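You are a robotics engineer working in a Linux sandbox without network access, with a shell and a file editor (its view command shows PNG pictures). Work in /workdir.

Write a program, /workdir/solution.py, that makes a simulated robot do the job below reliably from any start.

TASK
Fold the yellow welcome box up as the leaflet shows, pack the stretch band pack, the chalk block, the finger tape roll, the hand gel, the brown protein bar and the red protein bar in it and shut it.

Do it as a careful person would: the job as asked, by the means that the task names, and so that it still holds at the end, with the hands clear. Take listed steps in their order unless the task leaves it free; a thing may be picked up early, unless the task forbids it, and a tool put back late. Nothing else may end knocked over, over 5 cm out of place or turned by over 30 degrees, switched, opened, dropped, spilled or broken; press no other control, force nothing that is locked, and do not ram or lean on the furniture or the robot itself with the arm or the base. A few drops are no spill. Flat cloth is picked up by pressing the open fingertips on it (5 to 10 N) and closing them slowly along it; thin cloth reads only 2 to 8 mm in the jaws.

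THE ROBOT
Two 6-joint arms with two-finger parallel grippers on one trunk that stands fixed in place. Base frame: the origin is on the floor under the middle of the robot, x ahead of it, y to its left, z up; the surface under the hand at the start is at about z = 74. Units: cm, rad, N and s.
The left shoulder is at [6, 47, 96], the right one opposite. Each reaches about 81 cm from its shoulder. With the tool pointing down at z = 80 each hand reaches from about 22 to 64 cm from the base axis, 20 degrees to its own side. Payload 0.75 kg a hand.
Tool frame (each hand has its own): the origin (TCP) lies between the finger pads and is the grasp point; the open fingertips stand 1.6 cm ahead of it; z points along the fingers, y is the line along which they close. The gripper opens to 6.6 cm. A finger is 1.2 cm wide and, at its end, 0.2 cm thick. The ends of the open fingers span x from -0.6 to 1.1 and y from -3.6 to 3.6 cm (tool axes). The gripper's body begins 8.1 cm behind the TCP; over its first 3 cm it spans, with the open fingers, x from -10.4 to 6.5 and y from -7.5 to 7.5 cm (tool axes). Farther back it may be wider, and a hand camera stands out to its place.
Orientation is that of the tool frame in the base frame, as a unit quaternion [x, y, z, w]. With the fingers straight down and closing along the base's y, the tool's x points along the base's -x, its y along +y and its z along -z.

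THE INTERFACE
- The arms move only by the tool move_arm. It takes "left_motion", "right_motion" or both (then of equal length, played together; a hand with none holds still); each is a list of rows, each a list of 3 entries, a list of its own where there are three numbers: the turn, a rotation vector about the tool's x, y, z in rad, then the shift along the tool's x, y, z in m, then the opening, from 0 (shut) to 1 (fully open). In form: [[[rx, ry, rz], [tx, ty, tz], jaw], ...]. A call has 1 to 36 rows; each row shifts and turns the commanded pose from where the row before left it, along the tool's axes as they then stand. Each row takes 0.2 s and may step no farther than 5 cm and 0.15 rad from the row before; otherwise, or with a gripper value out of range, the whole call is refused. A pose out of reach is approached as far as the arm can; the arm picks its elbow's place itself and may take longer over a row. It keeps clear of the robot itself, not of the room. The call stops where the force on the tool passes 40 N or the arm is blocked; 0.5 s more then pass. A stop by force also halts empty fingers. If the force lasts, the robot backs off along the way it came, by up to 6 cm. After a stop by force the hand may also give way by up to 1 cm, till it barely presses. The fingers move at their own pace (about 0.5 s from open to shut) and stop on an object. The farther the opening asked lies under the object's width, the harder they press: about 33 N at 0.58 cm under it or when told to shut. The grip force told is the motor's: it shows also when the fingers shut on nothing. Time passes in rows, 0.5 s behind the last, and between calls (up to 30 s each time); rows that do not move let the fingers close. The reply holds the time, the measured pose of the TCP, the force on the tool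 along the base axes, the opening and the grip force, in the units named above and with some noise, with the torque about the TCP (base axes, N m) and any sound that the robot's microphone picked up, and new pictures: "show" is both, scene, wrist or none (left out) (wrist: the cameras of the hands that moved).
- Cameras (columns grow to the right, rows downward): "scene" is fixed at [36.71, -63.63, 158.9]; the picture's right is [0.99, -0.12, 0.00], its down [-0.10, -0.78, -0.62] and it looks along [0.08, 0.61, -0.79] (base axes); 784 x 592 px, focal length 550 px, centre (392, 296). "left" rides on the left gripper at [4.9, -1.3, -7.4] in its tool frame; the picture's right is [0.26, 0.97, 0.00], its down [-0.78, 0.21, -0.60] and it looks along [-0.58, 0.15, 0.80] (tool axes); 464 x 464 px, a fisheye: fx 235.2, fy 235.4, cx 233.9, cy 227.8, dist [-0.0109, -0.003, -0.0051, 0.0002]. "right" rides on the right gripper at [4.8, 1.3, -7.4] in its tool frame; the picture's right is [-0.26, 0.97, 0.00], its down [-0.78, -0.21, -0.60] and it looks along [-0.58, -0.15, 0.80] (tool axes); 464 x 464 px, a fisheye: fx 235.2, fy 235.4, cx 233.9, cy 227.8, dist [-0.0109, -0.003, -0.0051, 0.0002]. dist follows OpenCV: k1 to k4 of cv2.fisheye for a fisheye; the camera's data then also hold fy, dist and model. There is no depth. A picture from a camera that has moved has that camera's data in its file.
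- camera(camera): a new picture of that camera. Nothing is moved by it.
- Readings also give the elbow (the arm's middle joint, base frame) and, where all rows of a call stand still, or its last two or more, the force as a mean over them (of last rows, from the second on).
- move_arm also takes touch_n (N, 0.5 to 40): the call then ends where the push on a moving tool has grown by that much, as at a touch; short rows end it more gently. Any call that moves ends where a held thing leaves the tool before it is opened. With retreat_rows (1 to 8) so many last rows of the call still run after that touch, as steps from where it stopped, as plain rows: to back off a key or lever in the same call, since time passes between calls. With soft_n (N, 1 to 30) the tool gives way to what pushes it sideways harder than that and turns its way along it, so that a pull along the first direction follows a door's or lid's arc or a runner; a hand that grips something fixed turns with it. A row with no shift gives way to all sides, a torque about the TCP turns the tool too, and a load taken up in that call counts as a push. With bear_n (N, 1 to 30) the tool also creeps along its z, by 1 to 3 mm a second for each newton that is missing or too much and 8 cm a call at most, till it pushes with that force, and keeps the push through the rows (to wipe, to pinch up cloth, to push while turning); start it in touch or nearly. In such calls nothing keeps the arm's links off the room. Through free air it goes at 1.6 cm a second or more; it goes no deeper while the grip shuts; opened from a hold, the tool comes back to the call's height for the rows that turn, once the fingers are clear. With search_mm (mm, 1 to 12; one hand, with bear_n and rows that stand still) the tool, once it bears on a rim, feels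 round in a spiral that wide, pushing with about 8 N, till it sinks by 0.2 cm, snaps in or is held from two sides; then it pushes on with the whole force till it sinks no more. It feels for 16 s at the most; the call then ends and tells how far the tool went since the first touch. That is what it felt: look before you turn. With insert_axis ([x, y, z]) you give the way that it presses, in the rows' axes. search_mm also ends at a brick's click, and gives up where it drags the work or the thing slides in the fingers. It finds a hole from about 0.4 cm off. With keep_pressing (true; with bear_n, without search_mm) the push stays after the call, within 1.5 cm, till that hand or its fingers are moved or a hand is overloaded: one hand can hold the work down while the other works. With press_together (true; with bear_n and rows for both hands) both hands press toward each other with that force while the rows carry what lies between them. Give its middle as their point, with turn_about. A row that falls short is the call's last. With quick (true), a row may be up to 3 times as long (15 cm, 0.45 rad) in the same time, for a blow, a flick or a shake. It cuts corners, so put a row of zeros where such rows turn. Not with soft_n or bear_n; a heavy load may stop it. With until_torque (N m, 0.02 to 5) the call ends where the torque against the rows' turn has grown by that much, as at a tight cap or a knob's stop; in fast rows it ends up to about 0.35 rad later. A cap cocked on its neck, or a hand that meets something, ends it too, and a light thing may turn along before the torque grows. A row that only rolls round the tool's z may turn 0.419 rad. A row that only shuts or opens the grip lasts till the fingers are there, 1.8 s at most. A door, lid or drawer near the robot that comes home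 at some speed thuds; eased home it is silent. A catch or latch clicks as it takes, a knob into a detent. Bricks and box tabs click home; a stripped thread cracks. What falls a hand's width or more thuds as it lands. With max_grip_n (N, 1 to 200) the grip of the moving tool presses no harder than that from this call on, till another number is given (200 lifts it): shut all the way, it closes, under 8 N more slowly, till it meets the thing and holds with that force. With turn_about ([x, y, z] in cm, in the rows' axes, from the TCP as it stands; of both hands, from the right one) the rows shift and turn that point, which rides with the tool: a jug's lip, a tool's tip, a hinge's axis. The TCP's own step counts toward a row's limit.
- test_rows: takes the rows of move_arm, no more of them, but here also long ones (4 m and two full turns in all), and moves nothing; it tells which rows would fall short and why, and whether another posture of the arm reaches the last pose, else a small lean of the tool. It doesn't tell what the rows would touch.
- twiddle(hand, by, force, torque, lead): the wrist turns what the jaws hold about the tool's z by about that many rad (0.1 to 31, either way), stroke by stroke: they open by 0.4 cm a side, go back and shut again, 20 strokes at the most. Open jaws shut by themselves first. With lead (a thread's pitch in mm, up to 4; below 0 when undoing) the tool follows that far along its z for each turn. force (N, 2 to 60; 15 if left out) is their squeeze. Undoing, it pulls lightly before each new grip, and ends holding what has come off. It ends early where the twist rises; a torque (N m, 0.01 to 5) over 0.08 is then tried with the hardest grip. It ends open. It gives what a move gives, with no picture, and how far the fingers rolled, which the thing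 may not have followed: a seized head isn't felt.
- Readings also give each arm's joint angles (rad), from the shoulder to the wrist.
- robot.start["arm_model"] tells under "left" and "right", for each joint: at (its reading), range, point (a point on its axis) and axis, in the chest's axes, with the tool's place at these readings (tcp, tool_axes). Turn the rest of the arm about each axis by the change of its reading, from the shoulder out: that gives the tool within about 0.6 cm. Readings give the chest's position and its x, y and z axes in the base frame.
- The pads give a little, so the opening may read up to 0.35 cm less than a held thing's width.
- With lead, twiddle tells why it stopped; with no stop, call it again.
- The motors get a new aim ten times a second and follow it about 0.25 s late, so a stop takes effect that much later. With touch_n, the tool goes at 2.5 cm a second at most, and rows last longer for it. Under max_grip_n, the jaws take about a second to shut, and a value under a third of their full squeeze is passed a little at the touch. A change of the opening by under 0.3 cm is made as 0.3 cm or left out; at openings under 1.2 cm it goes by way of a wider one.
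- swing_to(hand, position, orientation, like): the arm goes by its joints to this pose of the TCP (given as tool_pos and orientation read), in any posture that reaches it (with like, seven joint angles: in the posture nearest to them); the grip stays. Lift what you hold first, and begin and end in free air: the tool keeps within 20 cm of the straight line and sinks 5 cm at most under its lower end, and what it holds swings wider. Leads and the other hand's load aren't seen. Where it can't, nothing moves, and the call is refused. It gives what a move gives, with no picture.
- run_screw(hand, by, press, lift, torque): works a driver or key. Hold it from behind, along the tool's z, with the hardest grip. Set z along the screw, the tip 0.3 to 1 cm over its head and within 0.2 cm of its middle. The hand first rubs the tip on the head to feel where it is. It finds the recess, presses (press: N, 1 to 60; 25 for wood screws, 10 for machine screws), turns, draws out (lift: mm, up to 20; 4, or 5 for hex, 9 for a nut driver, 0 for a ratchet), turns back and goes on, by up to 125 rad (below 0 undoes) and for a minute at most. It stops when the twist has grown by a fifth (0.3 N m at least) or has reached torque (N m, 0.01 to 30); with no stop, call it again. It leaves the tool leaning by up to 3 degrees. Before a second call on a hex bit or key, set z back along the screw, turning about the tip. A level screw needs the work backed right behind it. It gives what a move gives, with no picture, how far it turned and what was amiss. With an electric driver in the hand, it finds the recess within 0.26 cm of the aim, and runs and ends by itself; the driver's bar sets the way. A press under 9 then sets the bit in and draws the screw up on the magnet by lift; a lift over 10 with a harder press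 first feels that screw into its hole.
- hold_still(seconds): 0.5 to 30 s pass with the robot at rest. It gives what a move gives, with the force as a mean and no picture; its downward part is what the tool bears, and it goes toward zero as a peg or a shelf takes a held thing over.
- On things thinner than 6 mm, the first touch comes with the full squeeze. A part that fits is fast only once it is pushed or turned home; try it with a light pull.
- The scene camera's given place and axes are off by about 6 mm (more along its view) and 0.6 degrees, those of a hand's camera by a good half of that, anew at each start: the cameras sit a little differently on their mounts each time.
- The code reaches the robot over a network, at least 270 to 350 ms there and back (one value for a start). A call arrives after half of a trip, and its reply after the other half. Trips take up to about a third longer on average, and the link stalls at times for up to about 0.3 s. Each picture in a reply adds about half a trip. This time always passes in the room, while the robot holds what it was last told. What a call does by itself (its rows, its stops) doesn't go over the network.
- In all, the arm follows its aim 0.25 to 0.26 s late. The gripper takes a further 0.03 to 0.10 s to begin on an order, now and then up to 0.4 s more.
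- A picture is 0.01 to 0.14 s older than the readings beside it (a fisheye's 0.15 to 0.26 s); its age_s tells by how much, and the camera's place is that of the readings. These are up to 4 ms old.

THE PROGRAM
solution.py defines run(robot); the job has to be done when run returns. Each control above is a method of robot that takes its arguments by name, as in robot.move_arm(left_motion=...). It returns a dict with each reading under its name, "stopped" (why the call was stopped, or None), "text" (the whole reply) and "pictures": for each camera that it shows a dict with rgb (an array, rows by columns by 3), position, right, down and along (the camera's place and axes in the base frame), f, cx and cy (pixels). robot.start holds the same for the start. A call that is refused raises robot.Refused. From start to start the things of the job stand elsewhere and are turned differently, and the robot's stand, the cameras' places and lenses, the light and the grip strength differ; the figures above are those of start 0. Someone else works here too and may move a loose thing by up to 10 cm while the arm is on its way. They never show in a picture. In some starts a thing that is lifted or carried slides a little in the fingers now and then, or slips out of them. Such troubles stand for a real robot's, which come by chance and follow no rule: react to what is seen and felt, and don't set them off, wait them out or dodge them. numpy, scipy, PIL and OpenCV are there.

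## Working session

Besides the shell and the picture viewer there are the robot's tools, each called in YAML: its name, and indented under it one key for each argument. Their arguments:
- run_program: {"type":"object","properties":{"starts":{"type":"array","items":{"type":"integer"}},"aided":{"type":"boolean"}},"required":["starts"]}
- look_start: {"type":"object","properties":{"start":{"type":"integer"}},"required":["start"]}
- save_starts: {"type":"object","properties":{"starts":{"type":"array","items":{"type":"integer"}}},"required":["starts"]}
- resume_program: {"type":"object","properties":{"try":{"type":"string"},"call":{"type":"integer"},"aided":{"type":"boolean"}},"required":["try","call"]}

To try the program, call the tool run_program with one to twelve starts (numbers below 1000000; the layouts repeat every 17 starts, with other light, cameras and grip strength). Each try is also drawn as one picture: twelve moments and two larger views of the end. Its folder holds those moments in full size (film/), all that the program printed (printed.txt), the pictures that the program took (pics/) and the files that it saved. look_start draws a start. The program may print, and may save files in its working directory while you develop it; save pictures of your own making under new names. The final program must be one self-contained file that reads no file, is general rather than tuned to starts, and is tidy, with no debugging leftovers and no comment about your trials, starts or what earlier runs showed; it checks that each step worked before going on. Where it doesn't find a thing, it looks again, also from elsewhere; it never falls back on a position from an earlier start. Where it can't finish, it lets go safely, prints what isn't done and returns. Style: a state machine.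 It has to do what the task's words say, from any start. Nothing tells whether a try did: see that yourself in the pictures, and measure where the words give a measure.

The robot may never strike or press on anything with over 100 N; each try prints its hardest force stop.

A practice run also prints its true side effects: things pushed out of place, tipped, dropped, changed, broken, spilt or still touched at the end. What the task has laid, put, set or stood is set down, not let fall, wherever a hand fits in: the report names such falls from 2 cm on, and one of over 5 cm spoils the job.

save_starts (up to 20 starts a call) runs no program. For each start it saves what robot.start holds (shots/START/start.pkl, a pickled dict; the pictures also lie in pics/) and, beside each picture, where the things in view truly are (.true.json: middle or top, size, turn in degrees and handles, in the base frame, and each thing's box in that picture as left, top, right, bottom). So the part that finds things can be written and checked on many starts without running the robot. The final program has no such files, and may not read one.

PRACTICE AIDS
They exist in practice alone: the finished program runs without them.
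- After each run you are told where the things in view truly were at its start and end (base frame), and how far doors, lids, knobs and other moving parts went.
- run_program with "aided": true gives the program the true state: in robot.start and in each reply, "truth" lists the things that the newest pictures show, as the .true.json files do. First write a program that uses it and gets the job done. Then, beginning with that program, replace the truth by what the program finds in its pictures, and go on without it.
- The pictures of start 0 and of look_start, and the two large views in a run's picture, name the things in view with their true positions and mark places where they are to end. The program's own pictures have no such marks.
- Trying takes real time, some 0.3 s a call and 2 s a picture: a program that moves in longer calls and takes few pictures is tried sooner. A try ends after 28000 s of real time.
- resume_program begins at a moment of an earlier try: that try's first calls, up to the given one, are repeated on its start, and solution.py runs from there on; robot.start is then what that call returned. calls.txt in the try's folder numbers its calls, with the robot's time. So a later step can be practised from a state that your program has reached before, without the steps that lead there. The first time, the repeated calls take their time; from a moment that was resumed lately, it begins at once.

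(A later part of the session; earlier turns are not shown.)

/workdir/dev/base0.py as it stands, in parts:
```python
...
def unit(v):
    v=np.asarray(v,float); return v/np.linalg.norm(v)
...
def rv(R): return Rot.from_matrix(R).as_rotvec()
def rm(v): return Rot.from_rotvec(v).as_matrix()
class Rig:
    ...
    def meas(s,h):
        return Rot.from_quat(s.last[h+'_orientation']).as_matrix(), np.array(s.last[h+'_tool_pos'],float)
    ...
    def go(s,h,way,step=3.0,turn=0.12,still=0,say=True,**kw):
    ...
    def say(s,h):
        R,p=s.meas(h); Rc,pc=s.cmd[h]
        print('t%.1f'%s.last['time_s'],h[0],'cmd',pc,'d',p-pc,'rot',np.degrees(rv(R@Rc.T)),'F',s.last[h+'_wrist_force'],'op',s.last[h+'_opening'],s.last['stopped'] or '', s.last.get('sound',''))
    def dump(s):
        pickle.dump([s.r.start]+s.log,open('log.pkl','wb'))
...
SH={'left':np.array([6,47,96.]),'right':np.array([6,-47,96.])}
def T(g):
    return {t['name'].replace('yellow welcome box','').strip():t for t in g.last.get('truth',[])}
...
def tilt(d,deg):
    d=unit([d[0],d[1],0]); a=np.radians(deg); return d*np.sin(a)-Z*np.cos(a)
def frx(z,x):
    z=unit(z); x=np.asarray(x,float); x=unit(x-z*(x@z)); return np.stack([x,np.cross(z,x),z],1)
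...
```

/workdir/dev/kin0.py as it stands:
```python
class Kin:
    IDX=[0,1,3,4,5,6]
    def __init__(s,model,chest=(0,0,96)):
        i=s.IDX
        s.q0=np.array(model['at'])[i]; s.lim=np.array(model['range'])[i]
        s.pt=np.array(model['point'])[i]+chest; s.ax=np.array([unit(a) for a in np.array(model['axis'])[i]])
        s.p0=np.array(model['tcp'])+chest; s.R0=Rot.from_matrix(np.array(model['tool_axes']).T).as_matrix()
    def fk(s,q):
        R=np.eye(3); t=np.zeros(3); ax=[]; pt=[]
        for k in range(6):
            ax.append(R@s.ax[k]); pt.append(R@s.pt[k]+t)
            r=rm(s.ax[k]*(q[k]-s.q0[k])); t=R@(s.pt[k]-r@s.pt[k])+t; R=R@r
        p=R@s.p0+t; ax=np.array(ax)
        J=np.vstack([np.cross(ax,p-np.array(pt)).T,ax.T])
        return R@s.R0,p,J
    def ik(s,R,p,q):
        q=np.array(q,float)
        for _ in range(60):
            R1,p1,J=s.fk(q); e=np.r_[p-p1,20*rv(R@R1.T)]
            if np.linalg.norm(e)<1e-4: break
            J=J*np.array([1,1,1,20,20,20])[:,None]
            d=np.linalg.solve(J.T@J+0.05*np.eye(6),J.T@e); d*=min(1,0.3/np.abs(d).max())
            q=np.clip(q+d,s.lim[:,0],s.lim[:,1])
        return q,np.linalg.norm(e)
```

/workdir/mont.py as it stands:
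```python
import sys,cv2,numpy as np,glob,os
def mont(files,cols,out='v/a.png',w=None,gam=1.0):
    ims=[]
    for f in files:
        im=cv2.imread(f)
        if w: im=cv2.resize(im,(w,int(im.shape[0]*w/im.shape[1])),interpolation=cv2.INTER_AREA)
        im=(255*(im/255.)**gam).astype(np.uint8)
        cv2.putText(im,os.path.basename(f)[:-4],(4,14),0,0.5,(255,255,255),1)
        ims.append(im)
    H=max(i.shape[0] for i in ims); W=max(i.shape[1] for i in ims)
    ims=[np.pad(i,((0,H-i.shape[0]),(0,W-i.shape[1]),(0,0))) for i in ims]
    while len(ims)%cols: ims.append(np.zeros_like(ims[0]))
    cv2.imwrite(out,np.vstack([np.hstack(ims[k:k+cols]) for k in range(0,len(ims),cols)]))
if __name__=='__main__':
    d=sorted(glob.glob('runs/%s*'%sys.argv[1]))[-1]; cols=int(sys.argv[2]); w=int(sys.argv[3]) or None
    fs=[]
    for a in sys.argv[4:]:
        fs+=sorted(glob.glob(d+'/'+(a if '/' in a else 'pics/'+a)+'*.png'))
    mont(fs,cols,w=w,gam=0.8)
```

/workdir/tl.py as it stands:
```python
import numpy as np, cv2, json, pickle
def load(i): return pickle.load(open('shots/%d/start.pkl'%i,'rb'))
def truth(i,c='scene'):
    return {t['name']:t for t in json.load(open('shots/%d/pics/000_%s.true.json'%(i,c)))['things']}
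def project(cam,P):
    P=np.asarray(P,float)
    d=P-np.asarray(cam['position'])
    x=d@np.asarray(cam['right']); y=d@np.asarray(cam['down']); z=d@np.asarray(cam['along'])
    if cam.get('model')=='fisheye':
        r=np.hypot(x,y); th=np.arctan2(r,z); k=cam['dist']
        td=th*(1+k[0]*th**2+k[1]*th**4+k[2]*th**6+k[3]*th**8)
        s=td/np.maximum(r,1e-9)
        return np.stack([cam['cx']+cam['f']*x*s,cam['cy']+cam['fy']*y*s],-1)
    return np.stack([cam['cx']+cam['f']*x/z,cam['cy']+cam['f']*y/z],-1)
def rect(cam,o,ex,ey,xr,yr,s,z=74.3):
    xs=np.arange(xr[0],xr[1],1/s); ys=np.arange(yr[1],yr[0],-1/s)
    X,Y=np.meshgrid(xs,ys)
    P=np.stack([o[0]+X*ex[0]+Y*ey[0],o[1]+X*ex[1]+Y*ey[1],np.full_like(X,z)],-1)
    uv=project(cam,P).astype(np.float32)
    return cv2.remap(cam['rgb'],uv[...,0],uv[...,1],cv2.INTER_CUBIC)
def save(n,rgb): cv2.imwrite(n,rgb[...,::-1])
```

```bash
cd /workdir; cat > an1.py <<'EOF'
exec(open('dev/base0.py').read()); exec(open('dev/kin0.py').read())
for run in ['004_start0','004_start3']:
  st,data=pickle.load(open('runs/%s/data.pkl'%run,'rb'))
  for hh in ('right','left'):
    K=Kin(st['arm_model'][hh]); prev=None; rows=[]
    for n,(h,cmd,r) in enumerate(data):
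        if h!=hh: continue
        qm=np.array(r[h+'_joint angles'])[Kin.IDX]
        R,p,J=K.fk(qm)
        qc,e=K.ik(*cmd,qm)
        W=np.r_[r[h+'_mean force'],np.array(r[h+'_torque'])*100]
        tau=J.T@W/100
        if prev is not None and n%4:
            rows.append(np.r_[np.sign(qc-prev),(qc-qm)*1000,tau,p-r[h+'_tool_pos']])
        prev=qc
    rows=np.array(rows)
    print(run,hh,'fk err',np.abs(rows[:,18:]).max(0))
    for k in range(6):
        s=rows[:,k]; l=rows[:,6+k]; t=rows[:,12+k]
        print(' j',k,'lag+ %.1f (%.1f)  lag- %.1f (%.1f)'%(l[s>0].mean(),l[s>0].std(),l[s<0].mean(),l[s<0].std()),'tau+ %.2f (%.2f) tau- %.2f (%.2f)'%(t[s>0].mean(),t[s>0].std(),t[s<0].mean(),t[s<0].std()))
EOF
python3 an1.py
```

```text
004_start0 right fk err [0.07 0.04 0.08]
 j 0 lag+ 5.2 (2.2)  lag- -4.7 (2.1) tau+ -0.17 (0.29) tau- 0.14 (0.22)
 j 1 lag+ 10.2 (2.9)  lag- -12.0 (5.5) tau+ 0.12 (0.75) tau- 0.80 (0.87)
 j 2 lag+ 1.4 (3.4)  lag- -8.6 (4.6) tau+ -1.62 (0.69) tau- 1.87 (0.66)
 j 3 lag+ -9.7 (7.9)  lag- -11.7 (4.7) tau+ 0.02 (0.15) tau- -0.01 (0.14)
 j 4 lag+ 2.7 (4.8)  lag- -3.4 (3.2) tau+ -0.07 (1.11) tau- 0.64 (1.17)
 j 5 lag+ 8.0 (5.5)  lag- -0.6 (7.6) tau+ -0.05 (0.03) tau- 0.05 (0.04)
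004_start0 left fk err [0.08 0.05 0.09]
 j 0 lag+ 5.9 (1.6)  lag- -5.3 (2.1) tau+ -0.08 (0.35) tau- 0.30 (0.31)
 j 1 lag+ -0.3 (6.4)  lag- -28.6 (10.9) tau+ -0.57 (0.83) tau- 0.59 (0.68)
 j 2 lag+ 14.6 (8.2)  lag- 5.0 (18.6) tau+ -1.26 (0.95) tau- 1.91 (0.53)
 j 3 lag+ 18.9 (4.3)  lag- 12.6 (4.4) tau+ -0.04 (0.13) tau- 0.03 (0.13)
 j 4 lag+ -8.6 (8.7)  lag- -10.9 (7.1) tau+ -0.40 (1.20) tau- 0.09 (1.06)
 j 5 lag+ -0.4 (5.4)  lag- -10.5 (4.4) tau+ -0.08 (0.02) tau- 0.06 (0.04)
004_start3 right fk err [0.04 0.07 0.07]
 j 0 lag+ 5.7 (1.1)  lag- -3.4 (1.8) tau+ -0.22 (0.30) tau- -0.02 (0.49)
 j 1 lag+ 11.1 (4.4)  lag- -16.9 (7.8) tau+ -0.24 (0.71) tau- 1.09 (0.97)
 j 2 lag+ 3.6 (5.3)  lag- -13.0 (3.9) tau+ -1.58 (1.13) tau- 1.42 (0.77)
 j 3 lag+ -11.4 (6.7)  lag- -16.6 (6.3) tau+ 0.04 (0.10) tau- 0.08 (0.14)
 j 4 lag+ 4.7 (4.3)  lag- 0.3 (4.4) tau+ -0.21 (1.50) tau- -0.01 (0.89)
 j 5 lag+ 11.1 (3.9)  lag- 3.9 (4.4) tau+ -0.06 (0.03) tau- 0.05 (0.04)
004_start3 left fk err [0.06 0.07 0.08]
 j 0 lag+ 5.2 (1.4)  lag- -5.8 (1.0) tau+ -0.19 (0.17) tau- 0.09 (0.25)
 j 1 lag+ -0.4 (5.1)  lag- -28.6 (4.7) tau+ -0.32 (0.87) tau- 0.63 (0.97)
 j 2 lag+ 14.2 (5.8)  lag- -1.5 (5.1) tau+ -1.59 (0.91) tau- 1.61 (0.87)
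 j 3 lag+ 17.4 (4.1)  lag- 11.5 (3.4) tau+ -0.07 (0.11) tau- 0.02 (0.14)
 j 4 lag+ -5.4 (5.3)  lag- -10.2 (4.5) tau+ -0.14 (1.29) tau- -0.34 (1.23)
 j 5 lag+ -1.0 (3.7)  lag- -13.5 (3.1) tau+ -0.07 (0.04) tau- 0.08 (0.04)
```

```bash
cd /workdir; cat > an1.py <<'EOF'
exec(open('dev/base0.py').read()); exec(open('dev/kin0.py').read())
from scipy.optimize import least_squares
for run in ['004_start0','004_start3']:
  st,data=pickle.load(open('runs/%s/data.pkl'%run,'rb'))
  for hh in ('right','left'):
    K=Kin(st['arm_model'][hh])
    R0=Rot.from_quat(st[hh+'_orientation']).as_matrix(); p0=np.array(st[hh+'_tool_pos'])
    D=[(cmd,r) for (h,cmd,r) in data if h==hh]
    Q=[np.array(r[hh+'_joint angles'])[Kin.IDX] for c,r in D]
    QC=[K.ik(*c,q)[0] for (c,r),q in zip(D,Q)]; JS=[np.linalg.inv(K.fk(q)[2]) for q in QC]
    S=np.array([np.sign(QC[n]-QC[n-1]) for n in range(len(D)) if n%4])
    def lag(x):
        return np.array([1000*(QC[n]-Q[n]+JS[n]@np.r_[x[:3]+np.cross(x[3:6],D[n][0][1]-p0),x[3:6]]) for n in range(len(D)) if n%4])
    def res(x): return (lag(x)-S*x[6:12]-np.r_[0,x[12],x[13],0,x[14],0]).ravel()
    x=least_squares(res,np.zeros(15),loss='soft_l1',f_scale=2).x
    print(run,hh,'dp',x[:3],'drot mrad',x[3:6]*1000,'to straight',1000*rv(np.diag([-1,1,-1.])@R0.T),'\n  fric',x[6:12],'sag',x[12:],'res',res(x).reshape(-1,6).std(0))
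    if run[-1]=='0' and hh=='right':
        print(np.c_[S,lag(x)][:18])
EOF
python3 an1.py
```

```text
004_start0 right dp [0.02 0.09 1.4 ] drot mrad [ 25.11 -12.01  -2.43] to straight [ 22. -10.  -8.] 
  fric [ 5.21 11.56  5.91  0.76  3.18  4.59] sag [-23.58  -6.03  -0.49] res [1.79 4.27 3.55 4.43 3.73 5.54]
[[ -1.    -1.     1.     1.    -1.    -1.    -4.68 -35.47   5.14   0.77  -2.64  -1.86]
 [  1.     1.    -1.     1.    -1.     1.     7.45 -12.56  -6.22  -1.08  -9.22   8.66]
 [ -1.     1.    -1.     1.    -1.    -1.    -6.57 -11.46 -11.09   0.11  -6.26  -2.08]
 [  1.     1.    -1.    -1.    -1.    -1.     4.24 -15.23 -16.27  -0.59   0.25  -6.95]
 [  1.     1.    -1.     1.    -1.     1.     3.39 -18.08  -7.95   1.52  -5.38   2.46]
 [ -1.     1.    -1.     1.    -1.    -1.    -7.63 -16.    -9.87   4.36  -2.39  -3.76]
 [ -1.     1.    -1.    -1.     1.     1.    -5.86 -10.96 -18.9   -1.89   5.82   7.12]
 [  1.    -1.    -1.     1.    -1.    -1.     4.74 -41.13  -8.07   8.26  -4.22  -6.36]
 [  1.     1.     1.    -1.    -1.     1.     5.23 -11.15  -3.65   0.61   4.     7.88]
 [ -1.     1.     1.    -1.     1.     1.    -2.68  -9.56  -2.06  -0.4    6.96   1.75]
 [ -1.    -1.    -1.     1.     1.    -1.    -5.26 -30.5  -14.61   2.16   2.75  -6.58]
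 [ -1.     1.     1.     1.     1.    -1.    -2.87  -7.26   0.47   2.89   6.69  -4.29]
 [  1.     1.    -1.     1.     1.    -1.     7.81 -14.22 -13.37  -0.27   1.26  -0.11]
 [ -1.    -1.    -1.    -1.     1.     1.    -4.67 -40.22 -10.87   1.41  -1.97   1.54]
 [ -1.    -1.     1.     1.     1.    -1.    -1.89 -35.18   0.59   1.16  -0.02  -1.02]
 [  1.    -1.     1.    -1.    -1.    -1.     6.   -28.03   3.07   1.75  -5.03  -4.01]
 [ -1.    -1.     1.     1.     1.     1.    -5.28 -24.84   0.35   1.78  -1.02   7.09]
 [ -1.     1.    -1.     1.    -1.     1.    -5.53  -6.73 -15.52   0.39  -2.74   6.79]]
004_start0 left dp [ 0.15 -0.18  0.42] drot mrad [  1.34 -15.8   -0.72] to straight [ -8. -20.   2.] 
  fric [ 5.55 13.82  7.4   2.72  0.97  4.6 ] sag [ -9.24 -11.9   -3.5 ] res [1.51 3.43 6.12 3.95 4.28 3.66]
004_start3 right dp [0.15 0.26 1.44] drot mrad [ 29.88 -12.02   1.19] to straight [ 22. -10.  -8.] 
  fric [ 4.44 13.9   7.5   1.23  1.86  4.51] sag [-19.56 -16.96   0.18] res [1.64 3.8  2.25 2.8  3.96 2.9 ]
004_start3 left dp [-0.04 -0.02  0.96] drot mrad [ -5.38 -19.1    3.22] to straight [ -8. -20.   2.] 
  fric [ 5.43 13.62  7.7   2.75  2.72  6.03] sag [-26.29  -8.58   3.67] res [1.11 2.91 4.6  2.43 4.05 3.11]
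```

```bash
cd /workdir; cat > an2.py <<'EOF'
from tl import *
import glob,collections
np.set_printoptions(precision=3,suppress=True)
sets=[]
for i in range(17):
    T={}
    for c in ['scene','right','left']: T.update(truth(i,c))
    sets.append(T)
for run in ['004_start0','004_start3']:
    st,data=pickle.load(open('runs/%s/data.pkl'%run,'rb')); T={}
    for h,c,r in data: T.update({t['name']:t for t in r['truth']})
    sets.append(T)
for r in pickle.load(open('runs/002_start0/log.pkl','rb'))[-1:]+pickle.load(open('runs/003_start0/log.pkl','rb'))[-1:]:
    sets.append({t['name']:t for t in r['truth']})
acc=collections.defaultdict(list)
for T in sets:
    b=T['yellow welcome box']; o=np.array(b['centre'][:2]); a=np.radians(b['yaw']+180)
    for n in ['inner wall','lid','lid flap']:
        if 'yellow welcome box '+n in T:
            d=(np.array(T['yellow welcome box '+n]['centre'][:2])-o)*(1 if n=='inner wall' else -1); a=np.arctan2(-d[0],d[1])
    M=np.array([[np.cos(a),np.sin(a)],[-np.sin(a),np.cos(a)]])
    for n,t in T.items():
        if 'pivot' in t:
            acc[n[19:]].append(np.r_[M@(t['pivot'][:2]-o),M@(t['centre'][:2]-o),M@(t.get('handles',[t['centre']])[0][:2]-o)])
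for n,v in acc.items(): print('%-16s'%n,len(v),np.mean(v,0))
EOF
python3 an2.py; python3 mont.py 004_start0 5 300 '0*_r' >/dev/null; ls runs/004_start0/pics | grep png | tr '\n' ' '
```

```text
right side       20 [-10.655  -0.007 -13.426  -0.002 -13.426  -0.002]
right front ear  19 [-13.482   8.313 -13.406  11.244 -12.98   13.519]
right back ear   16 [-13.478  -8.315 -13.4   -11.267 -12.98  -13.519]
front wall       18 [-0.009  8.653 -0.006 11.415 -0.006 11.415]
wall top         14 [-0.018 14.149 -0.036 14.507 -0.036 14.507]
inner wall       12 [-0.001 14.819 -0.005 17.532 -0.009 19.448]
left side        4 [10.648 -0.037 13.377  0.005 13.377  0.005]
left front ear   4 [13.48   8.306 13.378 11.214 12.31  13.494]
left back ear    4 [ 13.445  -8.317  13.359 -11.257  12.289 -13.548]
back wall        11 [ -0.018  -8.668  -0.03  -11.422  -0.03  -11.422]
right lid wing   5 [-10.216 -22.349 -12.352 -22.665 -14.11  -24.026]
lid              3 [ -0.025 -14.166  -0.028 -22.387  -0.028 -22.387]
left lid wing    3 [ 10.202 -22.336  12.332 -22.667  14.052 -23.991]
lid flap         3 [ -0.006 -30.48   -0.    -32.795  -0.019 -34.366]
000_left.png 000_right.png 000_scene.png 001_right.png 005_right.png 006_right.png 010_right.png 012_right.png 016_right.png 018_right.png 022_right.png 023_right.png 027_right.png 029_right.png 033_right.png 034_right.png 038_right.png 040_right.png 044_right.png 046_right.png 050_right.png 053_left.png 057_left.png 058_left.png 062_left.png 064_left.png 068_left.png 069_left.png 073_left.png 075_left.png 078_left.png 080_left.png 084_left.png 085_left.png 089_left.png 090_left.png 094_left.png 095_left.png 099_left.png 
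```

View /workdir/v/a.png

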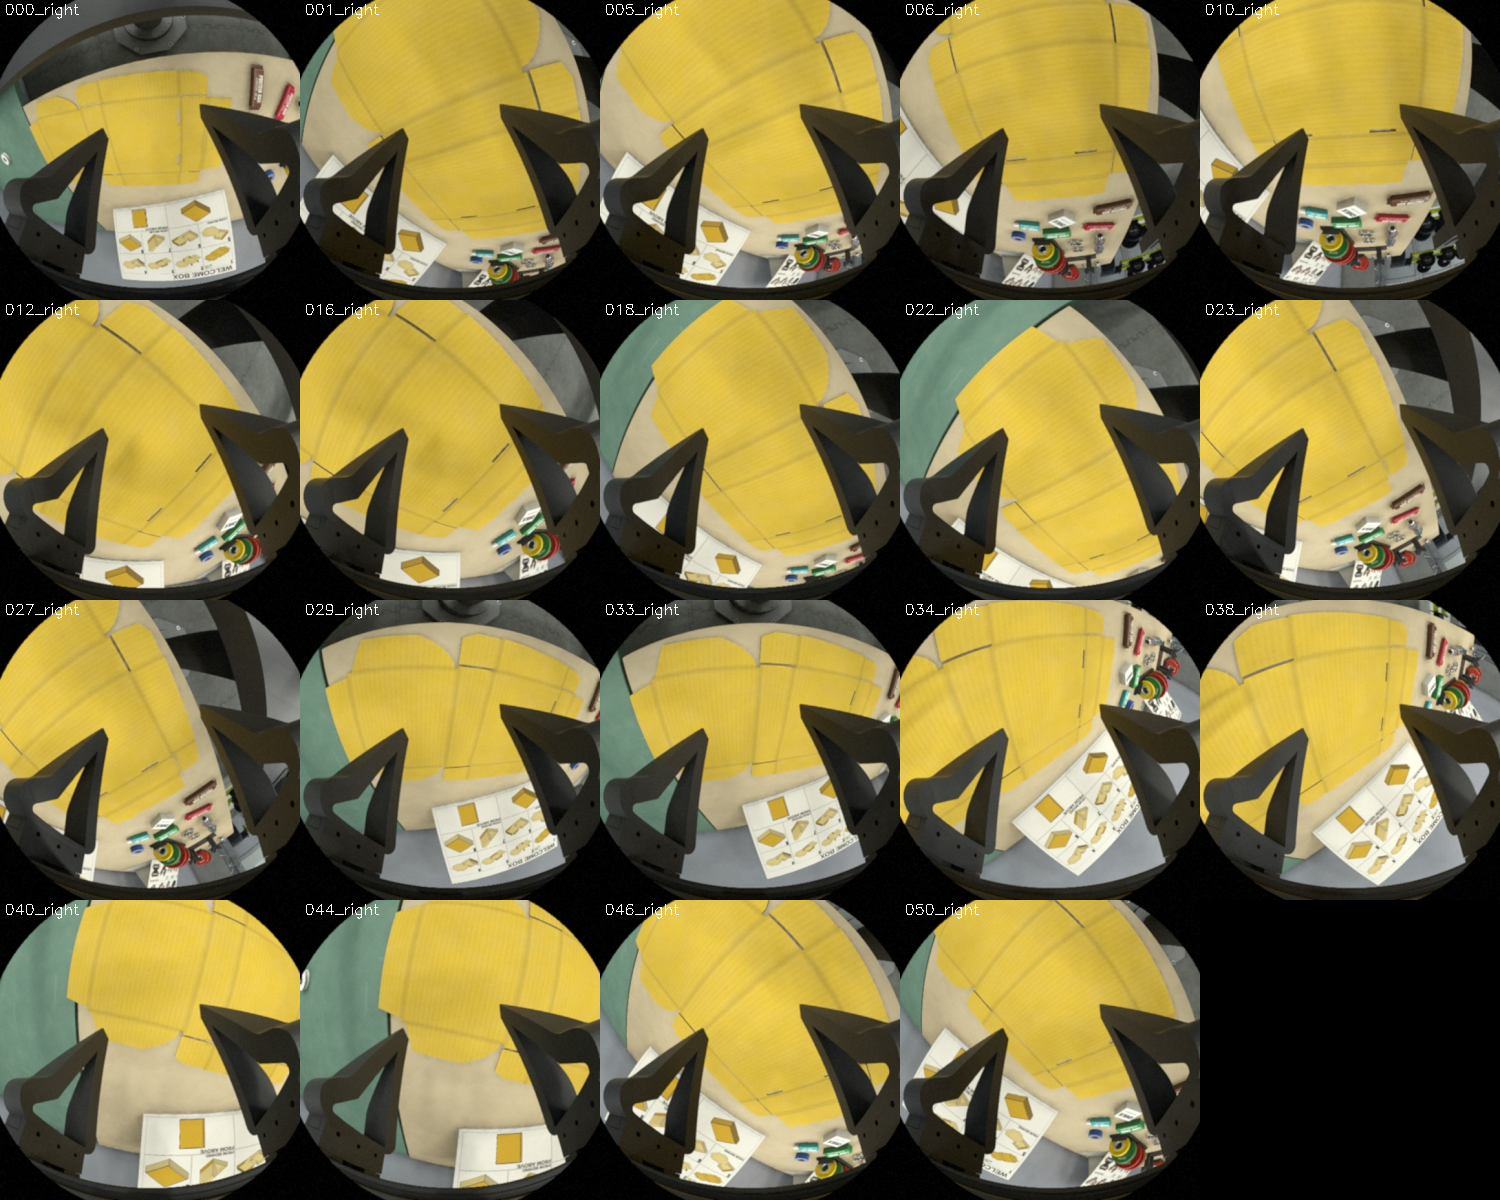

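```bash
cd /workdir; cat > dev/e3.py <<'EOF'
def run(robot):
    g=Rig(robot); rng=np.random.default_rng(int(robot.start['left_tool_pos'][0]*100))
    data=[]
    for h in ('right','left'):
        K=Kin(robot.start['arm_model'][h]); sg=1 if h=='left' else -1
        R=np.diag([-1.,1,-1]); p=g.meas(h)[1]+[1,0,1]
        g.last=robot.swing_to(hand=h,position=list(map(float,p)),orientation=[0,1,0,0],like=g.last[h+'_joint angles']); g.cmd[h]=(R,p); g.say(h)
        q=np.array(g.last[h+'_joint angles'])[Kin.IDX]
        for i in range(12):
            while True:
                P=np.array([rng.uniform(30,55),rng.uniform(-30,8) if h=='right' else rng.uniform(-8,30),rng.uniform(84,88)])
                a=rng.uniform(0,6.28); d=unit((P-SH[h])*[1,1,0])
                z=unit(tilt([np.cos(a),np.sin(a)],rng.uniform(0,30))+0.3*d)
                R=frx(z,rm(Z*rng.uniform(-1.3,1.3))@-d)
                q1,e=K.ik(R,P,q)
                if e<0.01 and q1[2]>0.3 and q1[4]>0.3 and q1[1]<1.1: break
            q=q1
            g.go(h,[(R,P,1)],still=0,say=False); data.append((h,g.cmd[h],g.last))
            for k in range(3):
                q=q+rng.choice([-1,1],6)*0.04
                R,P,_=K.fk(q)
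                g.go(h,[(R,P,1)],step=0.7,turn=0.03,still=2,say=False); data.append((h,g.cmd[h],g.last))
        g.go(h,[(frx(-Z,[-1,0,0]),[35,sg*40,100],1)],say=False)
    pickle.dump((robot.start,data),open('data.pkl','wb'))
EOF
cat dev/base0.py dev/kin0.py dev/e3.py > solution.py
```

```text
(no output)
```

run_program:
  starts: [0,12]

```text
start 0: the program ran to its end; ended at 235 s after 100 calls; force stops 0; side effects: none; picture: runs/005_start0/film.png
truly, at the start (base frame, cm): yellow welcome box middle [43.5, -4.7, 74.1], turned 175.0 degrees; stretch band pack middle [49.8, 33.3, 75.0], turned 0.0 degrees; yellow welcome box inside top [43.4, -4.9, 74.3], turned 175.0 degrees; chalk block middle [46.4, 23.7, 75.1], turned -64.0 degrees; finger tape roll middle [63.5, 34.5, 75.2], turned -74.0 degrees; hand gel middle [57.1, 26.1, 75.0], turned -20.0 degrees; brown protein bar middle [32.9, 22.7, 74.9], turned -3.0 degrees; red protein bar middle [36.6, 33.2, 74.9], turned -24.0 degrees; yellow welcome box right side middle [30.1, -3.5, 74.1], turned to 0.0 degrees (shut 90.0, open 0.0); yellow welcome box right front ear middle [31.2, 7.7, 74.1], turned to -0.0 degrees (shut 90.0, open 0.0); yellow welcome box right back ear middle [29.1, -14.7, 74.1], turned to 0.0 degrees (shut 90.0, open 0.0); yellow welcome box front wall middle [44.6, 6.6, 74.1], turned to -0.0 degrees (shut 90.0, open 0.0); yellow welcome box wall top middle [44.8, 9.7, 74.1], turned to -0.0 degrees (shut 90.0, open 0.0); small yellow plate middle [56.5, 40.5, 78.6], turned 0.0 degrees; medium green plate middle [56.5, 44.9, 79.6], turned 0.0 degrees; yellow welcome box inner wall middle [45.1, 12.7, 74.1], turned to -0.0 degrees (shut 90.0, open 0.0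)
truly, at the end (base frame, cm): yellow welcome box middle [43.5, -5.0, 74.2], turned 175.0 degrees; stretch band pack middle [49.8, 33.3, 75.0], turned 0.0 degrees; yellow welcome box inside top [43.5, -5.2, 74.3], turned 175.0 degrees; chalk block middle [46.4, 23.7, 75.1], turned -64.0 degrees; finger tape roll middle [63.5, 34.5, 75.2], turned -74.0 degrees; hand gel middle [57.1, 26.1, 75.0], turned -20.0 degrees; brown protein bar middle [32.9, 22.7, 74.9], turned -3.0 degrees; red protein bar middle [36.6, 33.2, 74.9], turned -24.0 degrees; yellow welcome box lid flap middle [40.5, -37.7, 74.1], turned to -0.0 degrees (shut 90.0, open 0.0); dumbbell bar middle [36.5, 52.0, 76.1], turned 89.0 degrees; star collar middle [45.5, 46.0, 74.9], turned -56.0 degrees; yellow welcome box lid middle [41.5, -27.3, 74.1], turned to 0.0 degrees (shut 90.0, open 0.0); yellow welcome box right lid wing middle [29.1, -26.5, 74.1], turned to 0.0 degrees (shut 90.0, open 0.0); medium green plate middle [56.5, 44.9, 79.6], turned 0.0 degrees; small yellow plate middle [56.5, 40.5, 78.6], turned 0.0 degrees; large red plate middle [56.5, 49.3, 80.3], turned 0.0 degrees
truly, parts that move: yellow welcome box right side turns from 90 (shut) to 0 (open) degrees: 0 at the start, 0 to 0 on the way, 0 at the end; yellow welcome box right front ear turns from 90 (shut) to 0 (open) degrees: -0 at the start, -0 to -0 on the way, 0 at the end; yellow welcome box right back ear turns from 90 (shut) to 0 (open) degrees: 0 at the start, 0 to 0 on the way, 0 at the end; yellow welcome box front wall turns from 90 (shut) to 0 (open) degrees: -0 at the start, -0 to -0 on the way, -0 at the end; yellow welcome box wall top turns from 90 (shut) to 0 (open) degrees: -0 at the start, -0 to -0 on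 the way, 0 at the end; yellow welcome box inner wall turns from 90 (shut) to 0 (open) degrees: -0 at the start, -0 to -0 on the way, -0 at the end; yellow welcome box lid turns from 90 (shut) to 0 (open) degrees: 0 at the start, 0 to 0 on the way, 0 at the end; yellow welcome box back wall turns from 90 (shut) to 0 (open) degrees: -0 at the start, -0 to -0 on the way, 0 at the end
t0.9 r cmd [29.63  1.49 98.4 ] d [-0.36 -0.11 -1.06] rot [-1.26  0.57 -0.11] F [-5.9, -11.9, -4.0] op 6.6  
t115.0 l cmd [ 44.64  34.7  106.08] d [-0.36 -0.16 -0.77] rot [ 0.34  1.26 -0.11] F [-7.4, 1.9, -3.3] op 6.6

start 12: the program ran to its end; ended at 243 s after 100 calls; force stops 0; side effects: none; picture: runs/005_start12/film.png
truly, at the start (base frame, cm): yellow welcome box middle [39.9, -2.0, 74.1], turned -169.0 degrees; stretch band pack middle [46.4, 34.9, 75.0], turned 7.0 degrees; yellow welcome box inside top [39.9, -2.2, 74.3], turned -169.0 degrees; chalk block middle [46.8, 24.5, 75.1], turned -88.0 degrees; finger tape roll middle [58.7, 34.5, 75.2], turned -88.0 degrees; hand gel middle [55.7, 25.5, 75.0], turned -17.0 degrees; brown protein bar middle [34.8, 27.7, 74.9], turned 4.0 degrees; red protein bar middle [33.5, 34.1, 74.9], turned 2.0 degrees; yellow welcome box right front ear middle [24.6, 6.5, 74.1], turned to -0.0 degrees (shut 90.0, open 0.0); yellow welcome box right side middle [26.7, -4.5, 74.1], turned to 0.0 degrees (shut 90.0, open 0.0); yellow welcome box front wall middle [37.7, 9.2, 74.1], turned to -0.0 degrees (shut 90.0, open 0.0); yellow welcome box wall top middle [37.2, 12.2, 74.1], turned to -0.0 degrees (shut 90.0, open 0.0); yellow welcome box inner wall middle [36.6, 15.2, 74.1], turned to -0.0 degrees (shut 90.0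, open 0.0); yellow welcome box right back ear middle [28.8, -15.6, 74.1], turned to 0.0 degrees (shut 90.0, open 0.0); yellow welcome box back wall middle [42.0, -13.2, 74.1], turned to -0.0 degrees (shut 90.0, open 0.0); yellow welcome box left front ear middle [50.9, 11.5, 74.1], turned to -0.0 degrees (shut 90.0, open 0.0)
truly, at the end (base frame, cm): yellow welcome box middle [39.9, -2.0, 74.1], turned -169.0 degrees; stretch band pack middle [46.4, 34.9, 75.0], turned 7.0 degrees; yellow welcome box inside top [39.9, -2.2, 74.3], turned -169.0 degrees; chalk block middle [46.8, 24.5, 75.1], turned -88.0 degrees; finger tape roll middle [58.7, 34.5, 75.2], turned -88.0 degrees; hand gel middle [55.7, 25.5, 75.0], turned -17.0 degrees; brown protein bar middle [34.8, 27.7, 74.9], turned 4.0 degrees; red protein bar middle [33.5, 34.1, 74.9], turned 2.0 degrees; dumbbell bar middle [36.5, 52.0, 76.1], turned 89.0 degrees; star collar middle [45.5, 46.0, 74.9], turned -56.0 degrees; yellow welcome box lid flap middle [46.0, -34.2, 74.1], turned to 0.0 degrees (shut 90.0, open 0.0); yellow welcome box right lid wing middle [32.0, -26.6, 74.1], turned to 0.0 degrees (shut 90.0, open 0.0); medium green plate middle [56.5, 44.9, 79.6], turned 0.0 degrees; small yellow plate middle [56.5, 40.5, 78.6], turned 0.0 degrees; large red plate middle [56.5, 49.3, 80.3], turned 0.0 degrees; star collar middle [45.5, 57.0, 74.9], turned -90.0 degrees
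truly, parts that move: yellow welcome box right front ear turns from 90 (shut) to 0 (open) degrees: -0 at the start, -0 to -0 on the way, -0 at the end; yellow welcome box right side turns from 90 (shut) to 0 (open) degrees: 0 at the start, 0 to 0 on the way, 0 at the end; yellow welcome box front wall turns from 90 (shut) to 0 (open) degrees: -0 at the start, -0 to -0 on the way, -0 at the end; yellow welcome box wall top turns from 90 (shut) to 0 (open) degrees: -0 at the start, -0 to -0 on the way, -0 at the end; yellow welcome box inner wall turns from 90 (shut) to 0 (open) degrees: -0 at the start, -0 to -0 on the way, -0 at the end; yellow welcome box right back ear turns from 90 (shut) to 0 (open) degrees: 0 at the start, 0 to 0 on the way, 0 at the end; yellow welcome box back wall turns from 90 (shut) to 0 (open) degrees: -0 at the start, -0 to -0 on the way, -0 at the end; yellow welcome box left front ear turns from 90 (shut) to 0 (open) degrees: -0 at the start, -0 to -0 on the way, -0 at the end
t0.9 r cmd [29.52  2.57 95.11] d [-0.38 -0.26 -1.06] rot [-1.26  0.57  0.  ] F [-5.6, -10.1, -0.8] op 6.6  
t120.8 l cmd [ 37.44  39.54 107.7 ] d [-0.34 -0.11 -0.65] rot [0.46 1.15 0.  ] F [-5.5, 0.5, -3.3] op 6.6
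```

```bash
cd /workdir; cat > an1.py <<'EOF'
exec(open('dev/base0.py').read()); exec(open('dev/kin0.py').read())
for run in ['005_start0','005_start12']:
  st,data=pickle.load(open('runs/%s/data.pkl'%run,'rb'))
  for hh in ('right','left'):
    K=Kin(st['arm_model'][hh])
    D=[(cmd,r) for (h,cmd,r) in data if h==hh]
    Q=np.array([np.array(r[hh+'_joint angles'])[Kin.IDX] for c,r in D])
    QC=np.array([K.ik(*c,q)[0] for (c,r),q in zip(D,Q)])
    I=[n for n in range(len(D)) if n%4]
    S=np.array([np.sign(QC[n]-QC[n-1]) for n in I]); L=(QC-Q)[I]*1000
    rad=np.array([np.linalg.norm((D[n][0][1]-SH[hh])[:2]) for n in I])/55
    print(run,hh)
    for k in range(6):
        A=np.c_[S[:,k],np.ones(len(I)),S[:,k]*(rad-1),rad-1] if k==1 else np.c_[S[:,k],np.ones(len(I))]
        x=np.linalg.lstsq(A,L[:,k],rcond=None)[0]
        print('   j',k,x,'res %.1f'%(L[:,k]-A@x).std())
    if run=='005_start0' and hh=='right': print(np.c_[S,L,rad*55][:12]); print([D[n][1][hh+'_elbow'] for n in I[:3]])
EOF
python3 an1.py
```

```text
005_start0 right
   j 0 [5.32 0.37] res 1.6
   j 1 [ 13.62 -23.44  12.79 -32.7 ] res 3.2
   j 2 [ 7.66 -9.3 ] res 5.1
   j 3 [3.05 0.03] res 4.6
   j 4 [2.22 0.14] res 4.0
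   j 5 [3.97 0.  ] res 4.7
[[ -1.    -1.     1.     1.    -1.    -1.    -6.3  -33.57   6.94   7.31  -6.01  -8.92  41.01]
 [  1.     1.    -1.     1.    -1.     1.     5.7   -8.57 -10.06  -3.69  -9.01   3.08  42.66]
 [ -1.     1.    -1.     1.    -1.    -1.    -6.3   -5.57 -17.06   1.31  -4.01  -1.92  44.33]
 [  1.     1.    -1.    -1.    -1.    -1.     6.29 -13.16 -13.12  -1.18  -2.91  -6.2   54.98]
 [  1.     1.    -1.     1.    -1.     1.     4.29 -14.16 -13.12   5.82  -4.91   5.8   56.43]
 [ -1.     1.    -1.     1.    -1.    -1.    -5.71  -8.16 -19.12   1.82  -0.91  -6.2   57.86]
 [ -1.     1.    -1.    -1.     1.     1.    -5.63  -3.48 -27.89  -1.62   8.44   7.2   48.65]
 [  1.    -1.    -1.     1.    -1.    -1.     3.37 -30.49 -21.89   5.38   3.44  -4.8   51.21]
 [  1.     1.     1.    -1.    -1.     1.     4.37  -3.48  -6.89   0.38   3.44   8.2   50.21]
 [ -1.     1.     1.    -1.     1.     1.    -3.75  -1.71  -3.8   -1.07   6.75   8.9   35.51]
 [ -1.    -1.    -1.     1.     1.    -1.    -7.75 -24.71 -18.8    5.93   4.75  -5.1   36.39]
 [ -1.     1.     1.     1.     1.    -1.    -3.75  -1.71  -1.8   -0.07   4.75  -5.1   33.56]]
[[17.5, -35.5, 121.9], [17.5, -34.9, 121.61], [18.5, -34.6, 121.0]]
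005_start0 left
   j 0 [5.13 1.23] res 1.6
   j 1 [ 13.33 -26.04  10.8  -30.38] res 3.9
   j 2 [ 7.11 -2.33] res 4.8
   j 3 [ 2.36 -2.66] res 5.2
   j 4 [ 2.24 -6.79] res 4.2
   j 5 [ 2.78 -2.97] res 5.0
005_start12 right
   j 0 [5.83 0.8 ] res 1.4
   j 1 [ 12.36 -22.07  12.71 -20.3 ] res 2.4
   j 2 [  6.07 -11.04] res 3.6
   j 3 [2.51 1.51] res 3.4
   j 4 [0.52 0.05] res 4.2
   j 5 [6.04 0.55] res 3.7
005_start12 left
   j 0 [ 5.4  -0.63] res 1.5
   j 1 [ 12.14 -19.05   5.68  -8.81] res 2.2
   j 2 [  6.33 -11.35] res 4.0
   j 3 [2.86 2.77] res 3.9
   j 4 [2.39 3.04] res 5.0
   j 5 [ 3.76 -0.94] res 5.5
```

```bash
cd /workdir; cat > dev/motion.py <<'EOF'
import numpy as np
import cv2
from scipy.spatial.transform import Rotation

UP = np.array([0.0, 0.0, 1.0])
FULL_OPENING = 6.6


def unit(v):
    v = np.asarray(v, float)
    return v / max(np.linalg.norm(v), 1e-12)


def level(v):
    return unit([v[0], v[1], 0.0])


def rot(v):
    return cv2.Rodrigues(np.asarray(v, float))[0]


def rotvec(R):
    return Rotation.from_matrix(R).as_rotvec()


def spin(axis, degrees):
    return rot(unit(axis) * np.radians(degrees))


def leaning(toward, degrees):
    """Direction that points down, leant by so many degrees toward a level direction."""
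    a = np.radians(degrees)
    return level(toward) * np.sin(a) - UP * np.cos(a)


def tool_axes(z, x=None, y=None):
    """Tool orientation with the fingers along z and its x (or y) axis as near as may be to the one given."""
    z = unit(z)
    if x is None:
        x = np.cross(y, z)
    x = unit(x - z * np.dot(x, z))
    return np.stack([x, np.cross(z, x), z], 1)


class Kinematics:
    JOINTS = [0, 1, 3, 4, 5, 6]
    WEIGHT = np.array([1, 1, 1, 20, 20, 20.0])

    def __init__(self, model, chest):
        j = self.JOINTS
        self.q0 = np.array(model['at'])[j]
        self.limits = np.array(model['range'])[j]
        self.points = np.array(model['point'])[j] + chest
        self.axes = np.array([unit(a) for a in np.array(model['axis'])[j]])
        self.p0 = np.array(model['tcp']) + chest
        self.R0 = Rotation.from_matrix(np.array(model['tool_axes']).T).as_matrix()
        self.shoulder = self.points[1]

    def chain(self, q):
        R, t, axes, points = np.eye(3), np.zeros(3), [], []
        for a, c, dq in zip(self.axes, self.points, q - self.q0):
            axes.append(R @ a)
            points.append(R @ c + t)
            r = rot(a * dq)
            t = R @ (c - r @ c) + t
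            R = R @ r
        return R @ self.R0, R @ self.p0 + t, np.array(axes), np.array(points)

    def forward(self, q):
        return self.chain(q)[:2]

    def jacobian(self, q):
        _, p, axes, points = self.chain(q)
        return np.vstack([np.cross(axes, p - points).T, axes.T])

    def inverse(self, R, p, q):
        """Joint angles near q for a tool pose, and how far they miss it."""
        q = np.array(q, float)
        for _ in range(40):
            R1, p1, axes, points = self.chain(q)
            e = np.r_[p - p1, cv2.Rodrigues(R @ R1.T)[0].ravel()] * self.WEIGHT
            if np.linalg.norm(e) < 2e-3:
                break
            J = np.vstack([np.cross(axes, p1 - points).T, axes.T]) * self.WEIGHT[:, None]
            d = np.linalg.solve(J.T @ J + 0.1 * np.eye(6), J.T @ e)
            q = np.clip(q + d * min(1.0, 0.4 / np.abs(d).max()), self.limits[:, 0], self.limits[:, 1])
        return q, float(np.linalg.norm(e))


class Arm:
    """One arm. Rows are planned in joint space, so that sag and friction lag can be made up for."""
    FRICTION = np.array([5.4, 12.5, 6.8, 2.5, 1.5, 4.0]) / 1000
    SAG = np.array([0.0, 22.0, 9.0, 0.0, 0.0, 0.0]) / 1000

    def __init__(self, name, reading):
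        self.name = name
        self.kin = Kinematics(reading['arm_model'][name], np.array(reading['chest position']))
        self.read(reading)
        self.jaw = min(1.0, self.opening / FULL_OPENING)
        self.sense = np.zeros(6)
        self.bias = np.zeros(6)
        self.q = self.q_read
        self.aim = self.command = (self.R, self.p)

    def read(self, reading):
        n = self.name
        self.R = Rotation.from_quat(reading[n + '_orientation']).as_matrix()
        self.p = np.array(reading[n + '_tool_pos'], float)
        self.opening = reading[n + '_opening']
        self.force = np.array(reading.get(n + '_mean force', reading[n + '_wrist_force']), float)
        joints = np.array(reading[n + '_joint angles'])[Kinematics.JOINTS]
        self.q_read = self.kin.inverse(self.R, self.p, joints)[0]

    def lead(self, q, p):
        """What has to be added to joint angles q for the arm to come to rest at them."""
        load = np.ones(6)
        load[1] = np.linalg.norm((p - self.kin.shoulder)[:2]) / 55
        return load * (self.FRICTION * self.sense - self.SAG) + self.bias

    def rebase(self):
        """Take the pose that is read as the one aimed at, with the command left as it is."""
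        q_command = self.kin.inverse(*self.command, self.q_read)[0]
        self.bias += q_command - self.q_read - self.lead(self.q_read, self.p)
        self.q, self.aim = self.q_read, (self.R, self.p)

    def rows(self, way, step, turn):
        """Rows through waypoints (R, p, jaw), each with the state that the arm is in after it."""
        out = []
        for R1, p1, jaw1 in way:
            (R0, p0), jaw0 = self.aim, self.jaw
            R1 = R0 if R1 is None else R1
            p1 = p0 if p1 is None else np.asarray(p1, float)
            jaw1 = jaw0 if jaw1 is None else jaw1
            w = rotvec(R0.T @ R1)
            n = max(1, int(np.ceil(max(np.linalg.norm(p1 - p0) / step, np.linalg.norm(w) / turn))))
            for k in range(1, n + 1):
                R, p = R0 @ rot(w * k / n), p0 + (p1 - p0) * k / n
                q, miss = self.kin.inverse(R, p, self.q)
                self.short = max(self.short, miss)
                self.sense = np.clip(self.sense + (q - self.q) / 0.002, -1, 1)
                self.bias = self.bias * np.exp(-np.linalg.norm(p - self.aim[1]) / 15)
                self.q, self.aim, self.jaw = q, (R, p), jaw0 + (jaw1 - jaw0) * k / n
                out += self.rows_to(*self.kin.forward(q + self.lead(q, p)))
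        return out

    def rows_to(self, R, p):
        Rc, pc = self.command
        w = rotvec(Rc.T @ R)
        n = int(max(np.linalg.norm(p - pc) / 4.9, np.linalg.norm(w) / 0.145)) + 1
        out = []
        for k in range(n):
            shift = (Rc @ rot(w * k / n)).T @ (p - pc) / n / 100
            out.append([(w / n).tolist(), shift.tolist(), float(np.clip(self.jaw, 0, 1))])
        self.command = (R, p)
        return out


class Rig:
    """Both arms behind one robot interface."""

    def __init__(self, robot):
        self.robot = robot
        self.reply = robot.start
        self.left, self.right = Arm('left', robot.start), Arm('right', robot.start)
        self.arms = (self.left, self.right)

    def take(self, reply):
        self.reply = reply
        for arm in self.arms:
            arm.read(reply)
        return reply

    def swing(self, arm, R, p, q=None):
        """Go to a pose by the joints; after this the commanded pose is known exactly."""
        q = arm.kin.inverse(R, p, arm.q_read if q is None else q)[0]
        self.take(self.robot.swing_to(hand=arm.name, position=[float(c) for c in p],
                                      orientation=Rotation.from_matrix(R).as_quat().tolist(),
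                                      like=np.insert(q, 2, 0.0).tolist()))
        arm.command = (R, np.array(p, float))
        arm.sense = np.sign(q - arm.q)
        arm.rebase()

    def move(self, ways, step=3.5, turn=0.12, rest=0, show=None, **options):
        """Run {arm: waypoints} together. Returns False if the robot stopped the motion."""
        plans = {}
        for arm, way in ways.items():
            arm.short = 0.0
            plans[arm] = arm.rows(way, step, turn)
        length = max(len(rows) for rows in plans.values()) + rest
        for arm, rows in plans.items():
            rows += [[[0, 0, 0], [0, 0, 0], rows[-1][2]]] * (length - len(rows))
        for first in range(0, length, 36):
            call = {arm.name + '_motion': rows[first:first + 36] for arm, rows in plans.items()}
            if show and first + 36 >= length:
                call['show'] = show
            if self.take(self.robot.move_arm(**call, **options))['stopped']:
                for arm in plans:
                    arm.command = (arm.R, arm.p)
                    arm.rebase()
                return False
        return True

    def go(self, arm, *way, **options):
        return self.move({arm: way}, **options)

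    def settle(self, arm, tolerance=0.12, tries=2):
        """Work off what is left of the position error, in free air."""
        R, p = arm.aim
        for _ in range(tries):
            if np.linalg.norm(arm.p - p) < tolerance:
                break
            arm.rebase()
            self.go(arm, (R, p, None))
EOF
cat > dev/dbg.py <<'EOF'

import pickle
np.set_printoptions(precision=2, suppress=True, linewidth=200)
LOG=[]
_take=Rig.take
def _t(self,reply):
    LOG.append(dict(reply,aim={a.name:a.aim for a in self.arms})); 
    if 'truth' in reply: TRUTH.update({t['name'].replace('yellow welcome box','').strip():t for t in reply['truth']})
    if reply['stopped']: print('STOP',reply['stopped'][:150])
    snd=[l for l in reply['text'].split('\n') if 'sound' in l or 'heard' in l]
    if snd: print('SOUND',snd)
    return _take(self,reply)
Rig.take=_t
TRUTH={}
def dump(g): pickle.dump([g.robot.start]+LOG,open('log.pkl','wb'))
def say(g,a,msg=''):
    print('#%d'%len(LOG),a.name[0],msg,'aim',a.aim[1],'d',a.p-a.aim[1],'F',a.force,'op',a.opening,'SHORT %.1f'%a.short if getattr(a,'short',0)>0.05 else '')
def angles(g):
    t={t['name'].replace('yellow welcome box','').strip():t for t in g.reply.get('truth',[])}; b=t.get('')
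    print('      BOX',b and (b['centre'],b['yaw'],b['tilt']),{k:v['now'] for k,v in t.items() if 'now' in v and abs(v['now'])>0.7})
class BF:
    def __init__(s,g):
        b={t['name']:t for t in g.reply['truth']}['yellow welcome box']; a=np.radians(b['yaw']+180)
        s.o=np.array([b['centre'][0],b['centre'][1],74.0]); s.u=np.array([np.cos(a),np.sin(a),0]); s.v=np.array([-np.sin(a),np.cos(a),0])
    def __call__(s,u,v,z=0): return s.o+u*s.u+v*s.v+z*UP
def at(R,tip,loc,jaw=None): return (R,np.asarray(tip,float)-R@np.asarray(loc,float),jaw)
TIP=np.array([0.2,0,1.6])
def sync(g):
    for a in g.arms: g.swing(a,a.R,a.p+UP*1.5)
def hold(g,a,P,deg=35,press=1.0,d=None):
    d=P-a.kin.shoulder if d is None else d; R=tool_axes(leaning(d,deg),x=-level(P-a.kin.shoulder))
    g.go(a,at(R,P+UP*10,TIP,0),at(R,P+UP*1.2,TIP,0)); g.settle(a)
    g.go(a,at(R,P-UP*press,TIP,0),step=0.5); say(g,a,'hold')
EOF
cat > dev/e2.py <<'EOF'
def run(robot):
    g=Rig(robot); B=BF(g); sync(g); a=g.right
    R=tool_axes(leaning(B.v,40),x=-B.u); L=[0.2,-3.45,1.6]
    g.go(a,at(R,B(-13.8,-15.3,15),L,1)); say(g,a)
    hold(g,g.left,B(-4,2,0.3))
    g.go(a,at(R,B(-13.8,-15.3,1),L)); say(g,a); g.settle(a); say(g,a)
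    g.go(a,at(R,B(-13.8,-15.3,-0.4),L),step=0.4,show='wrist'); say(g,a); angles(g)
    z0=(a.p+a.R@L)[2]-74; print('table',z0)
    for v,z in [(-15.3,0),(-15,0),(-14.6,0),(-14.2,0),(-13.8,0),(-13.7,.3),(-13.6,.7),(-13.4,1.2),(-12.5,1.5),(-11,2.5),(-9.5,3.5),(-8.3,4),(-16,4)]:
        g.go(a,at(R,B(-13.8,v,z+z0),L),step=0.4 if v>-16 else 2,show='wrist'); say(g,a,(v,z)); angles(g)
    for v,z in [(-9.5,3.5),(-7,3.3),(-16,4),(-9.5,3.5),(-6,2.5),(-9.5,3.5),(-16,4)]:
        g.go(a,at(R,B(-13.8,v,z+z0),L),step=1,show='wrist'); say(g,a,(v,z)); angles(g)
    g.go(a,(None,None,None),rest=30,show='both'); angles(g)
    dump(g)
EOF
cat > mk.sh <<'EOF'
#!/bin/bash
cd /workdir/dev; cat "$@" > ../solution.py; python3 -m py_compile ../solution.py; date
EOF
chmod +x mk.sh; ./mk.sh motion.py dbg.py e2.py
```

```text
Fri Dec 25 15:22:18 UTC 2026
```

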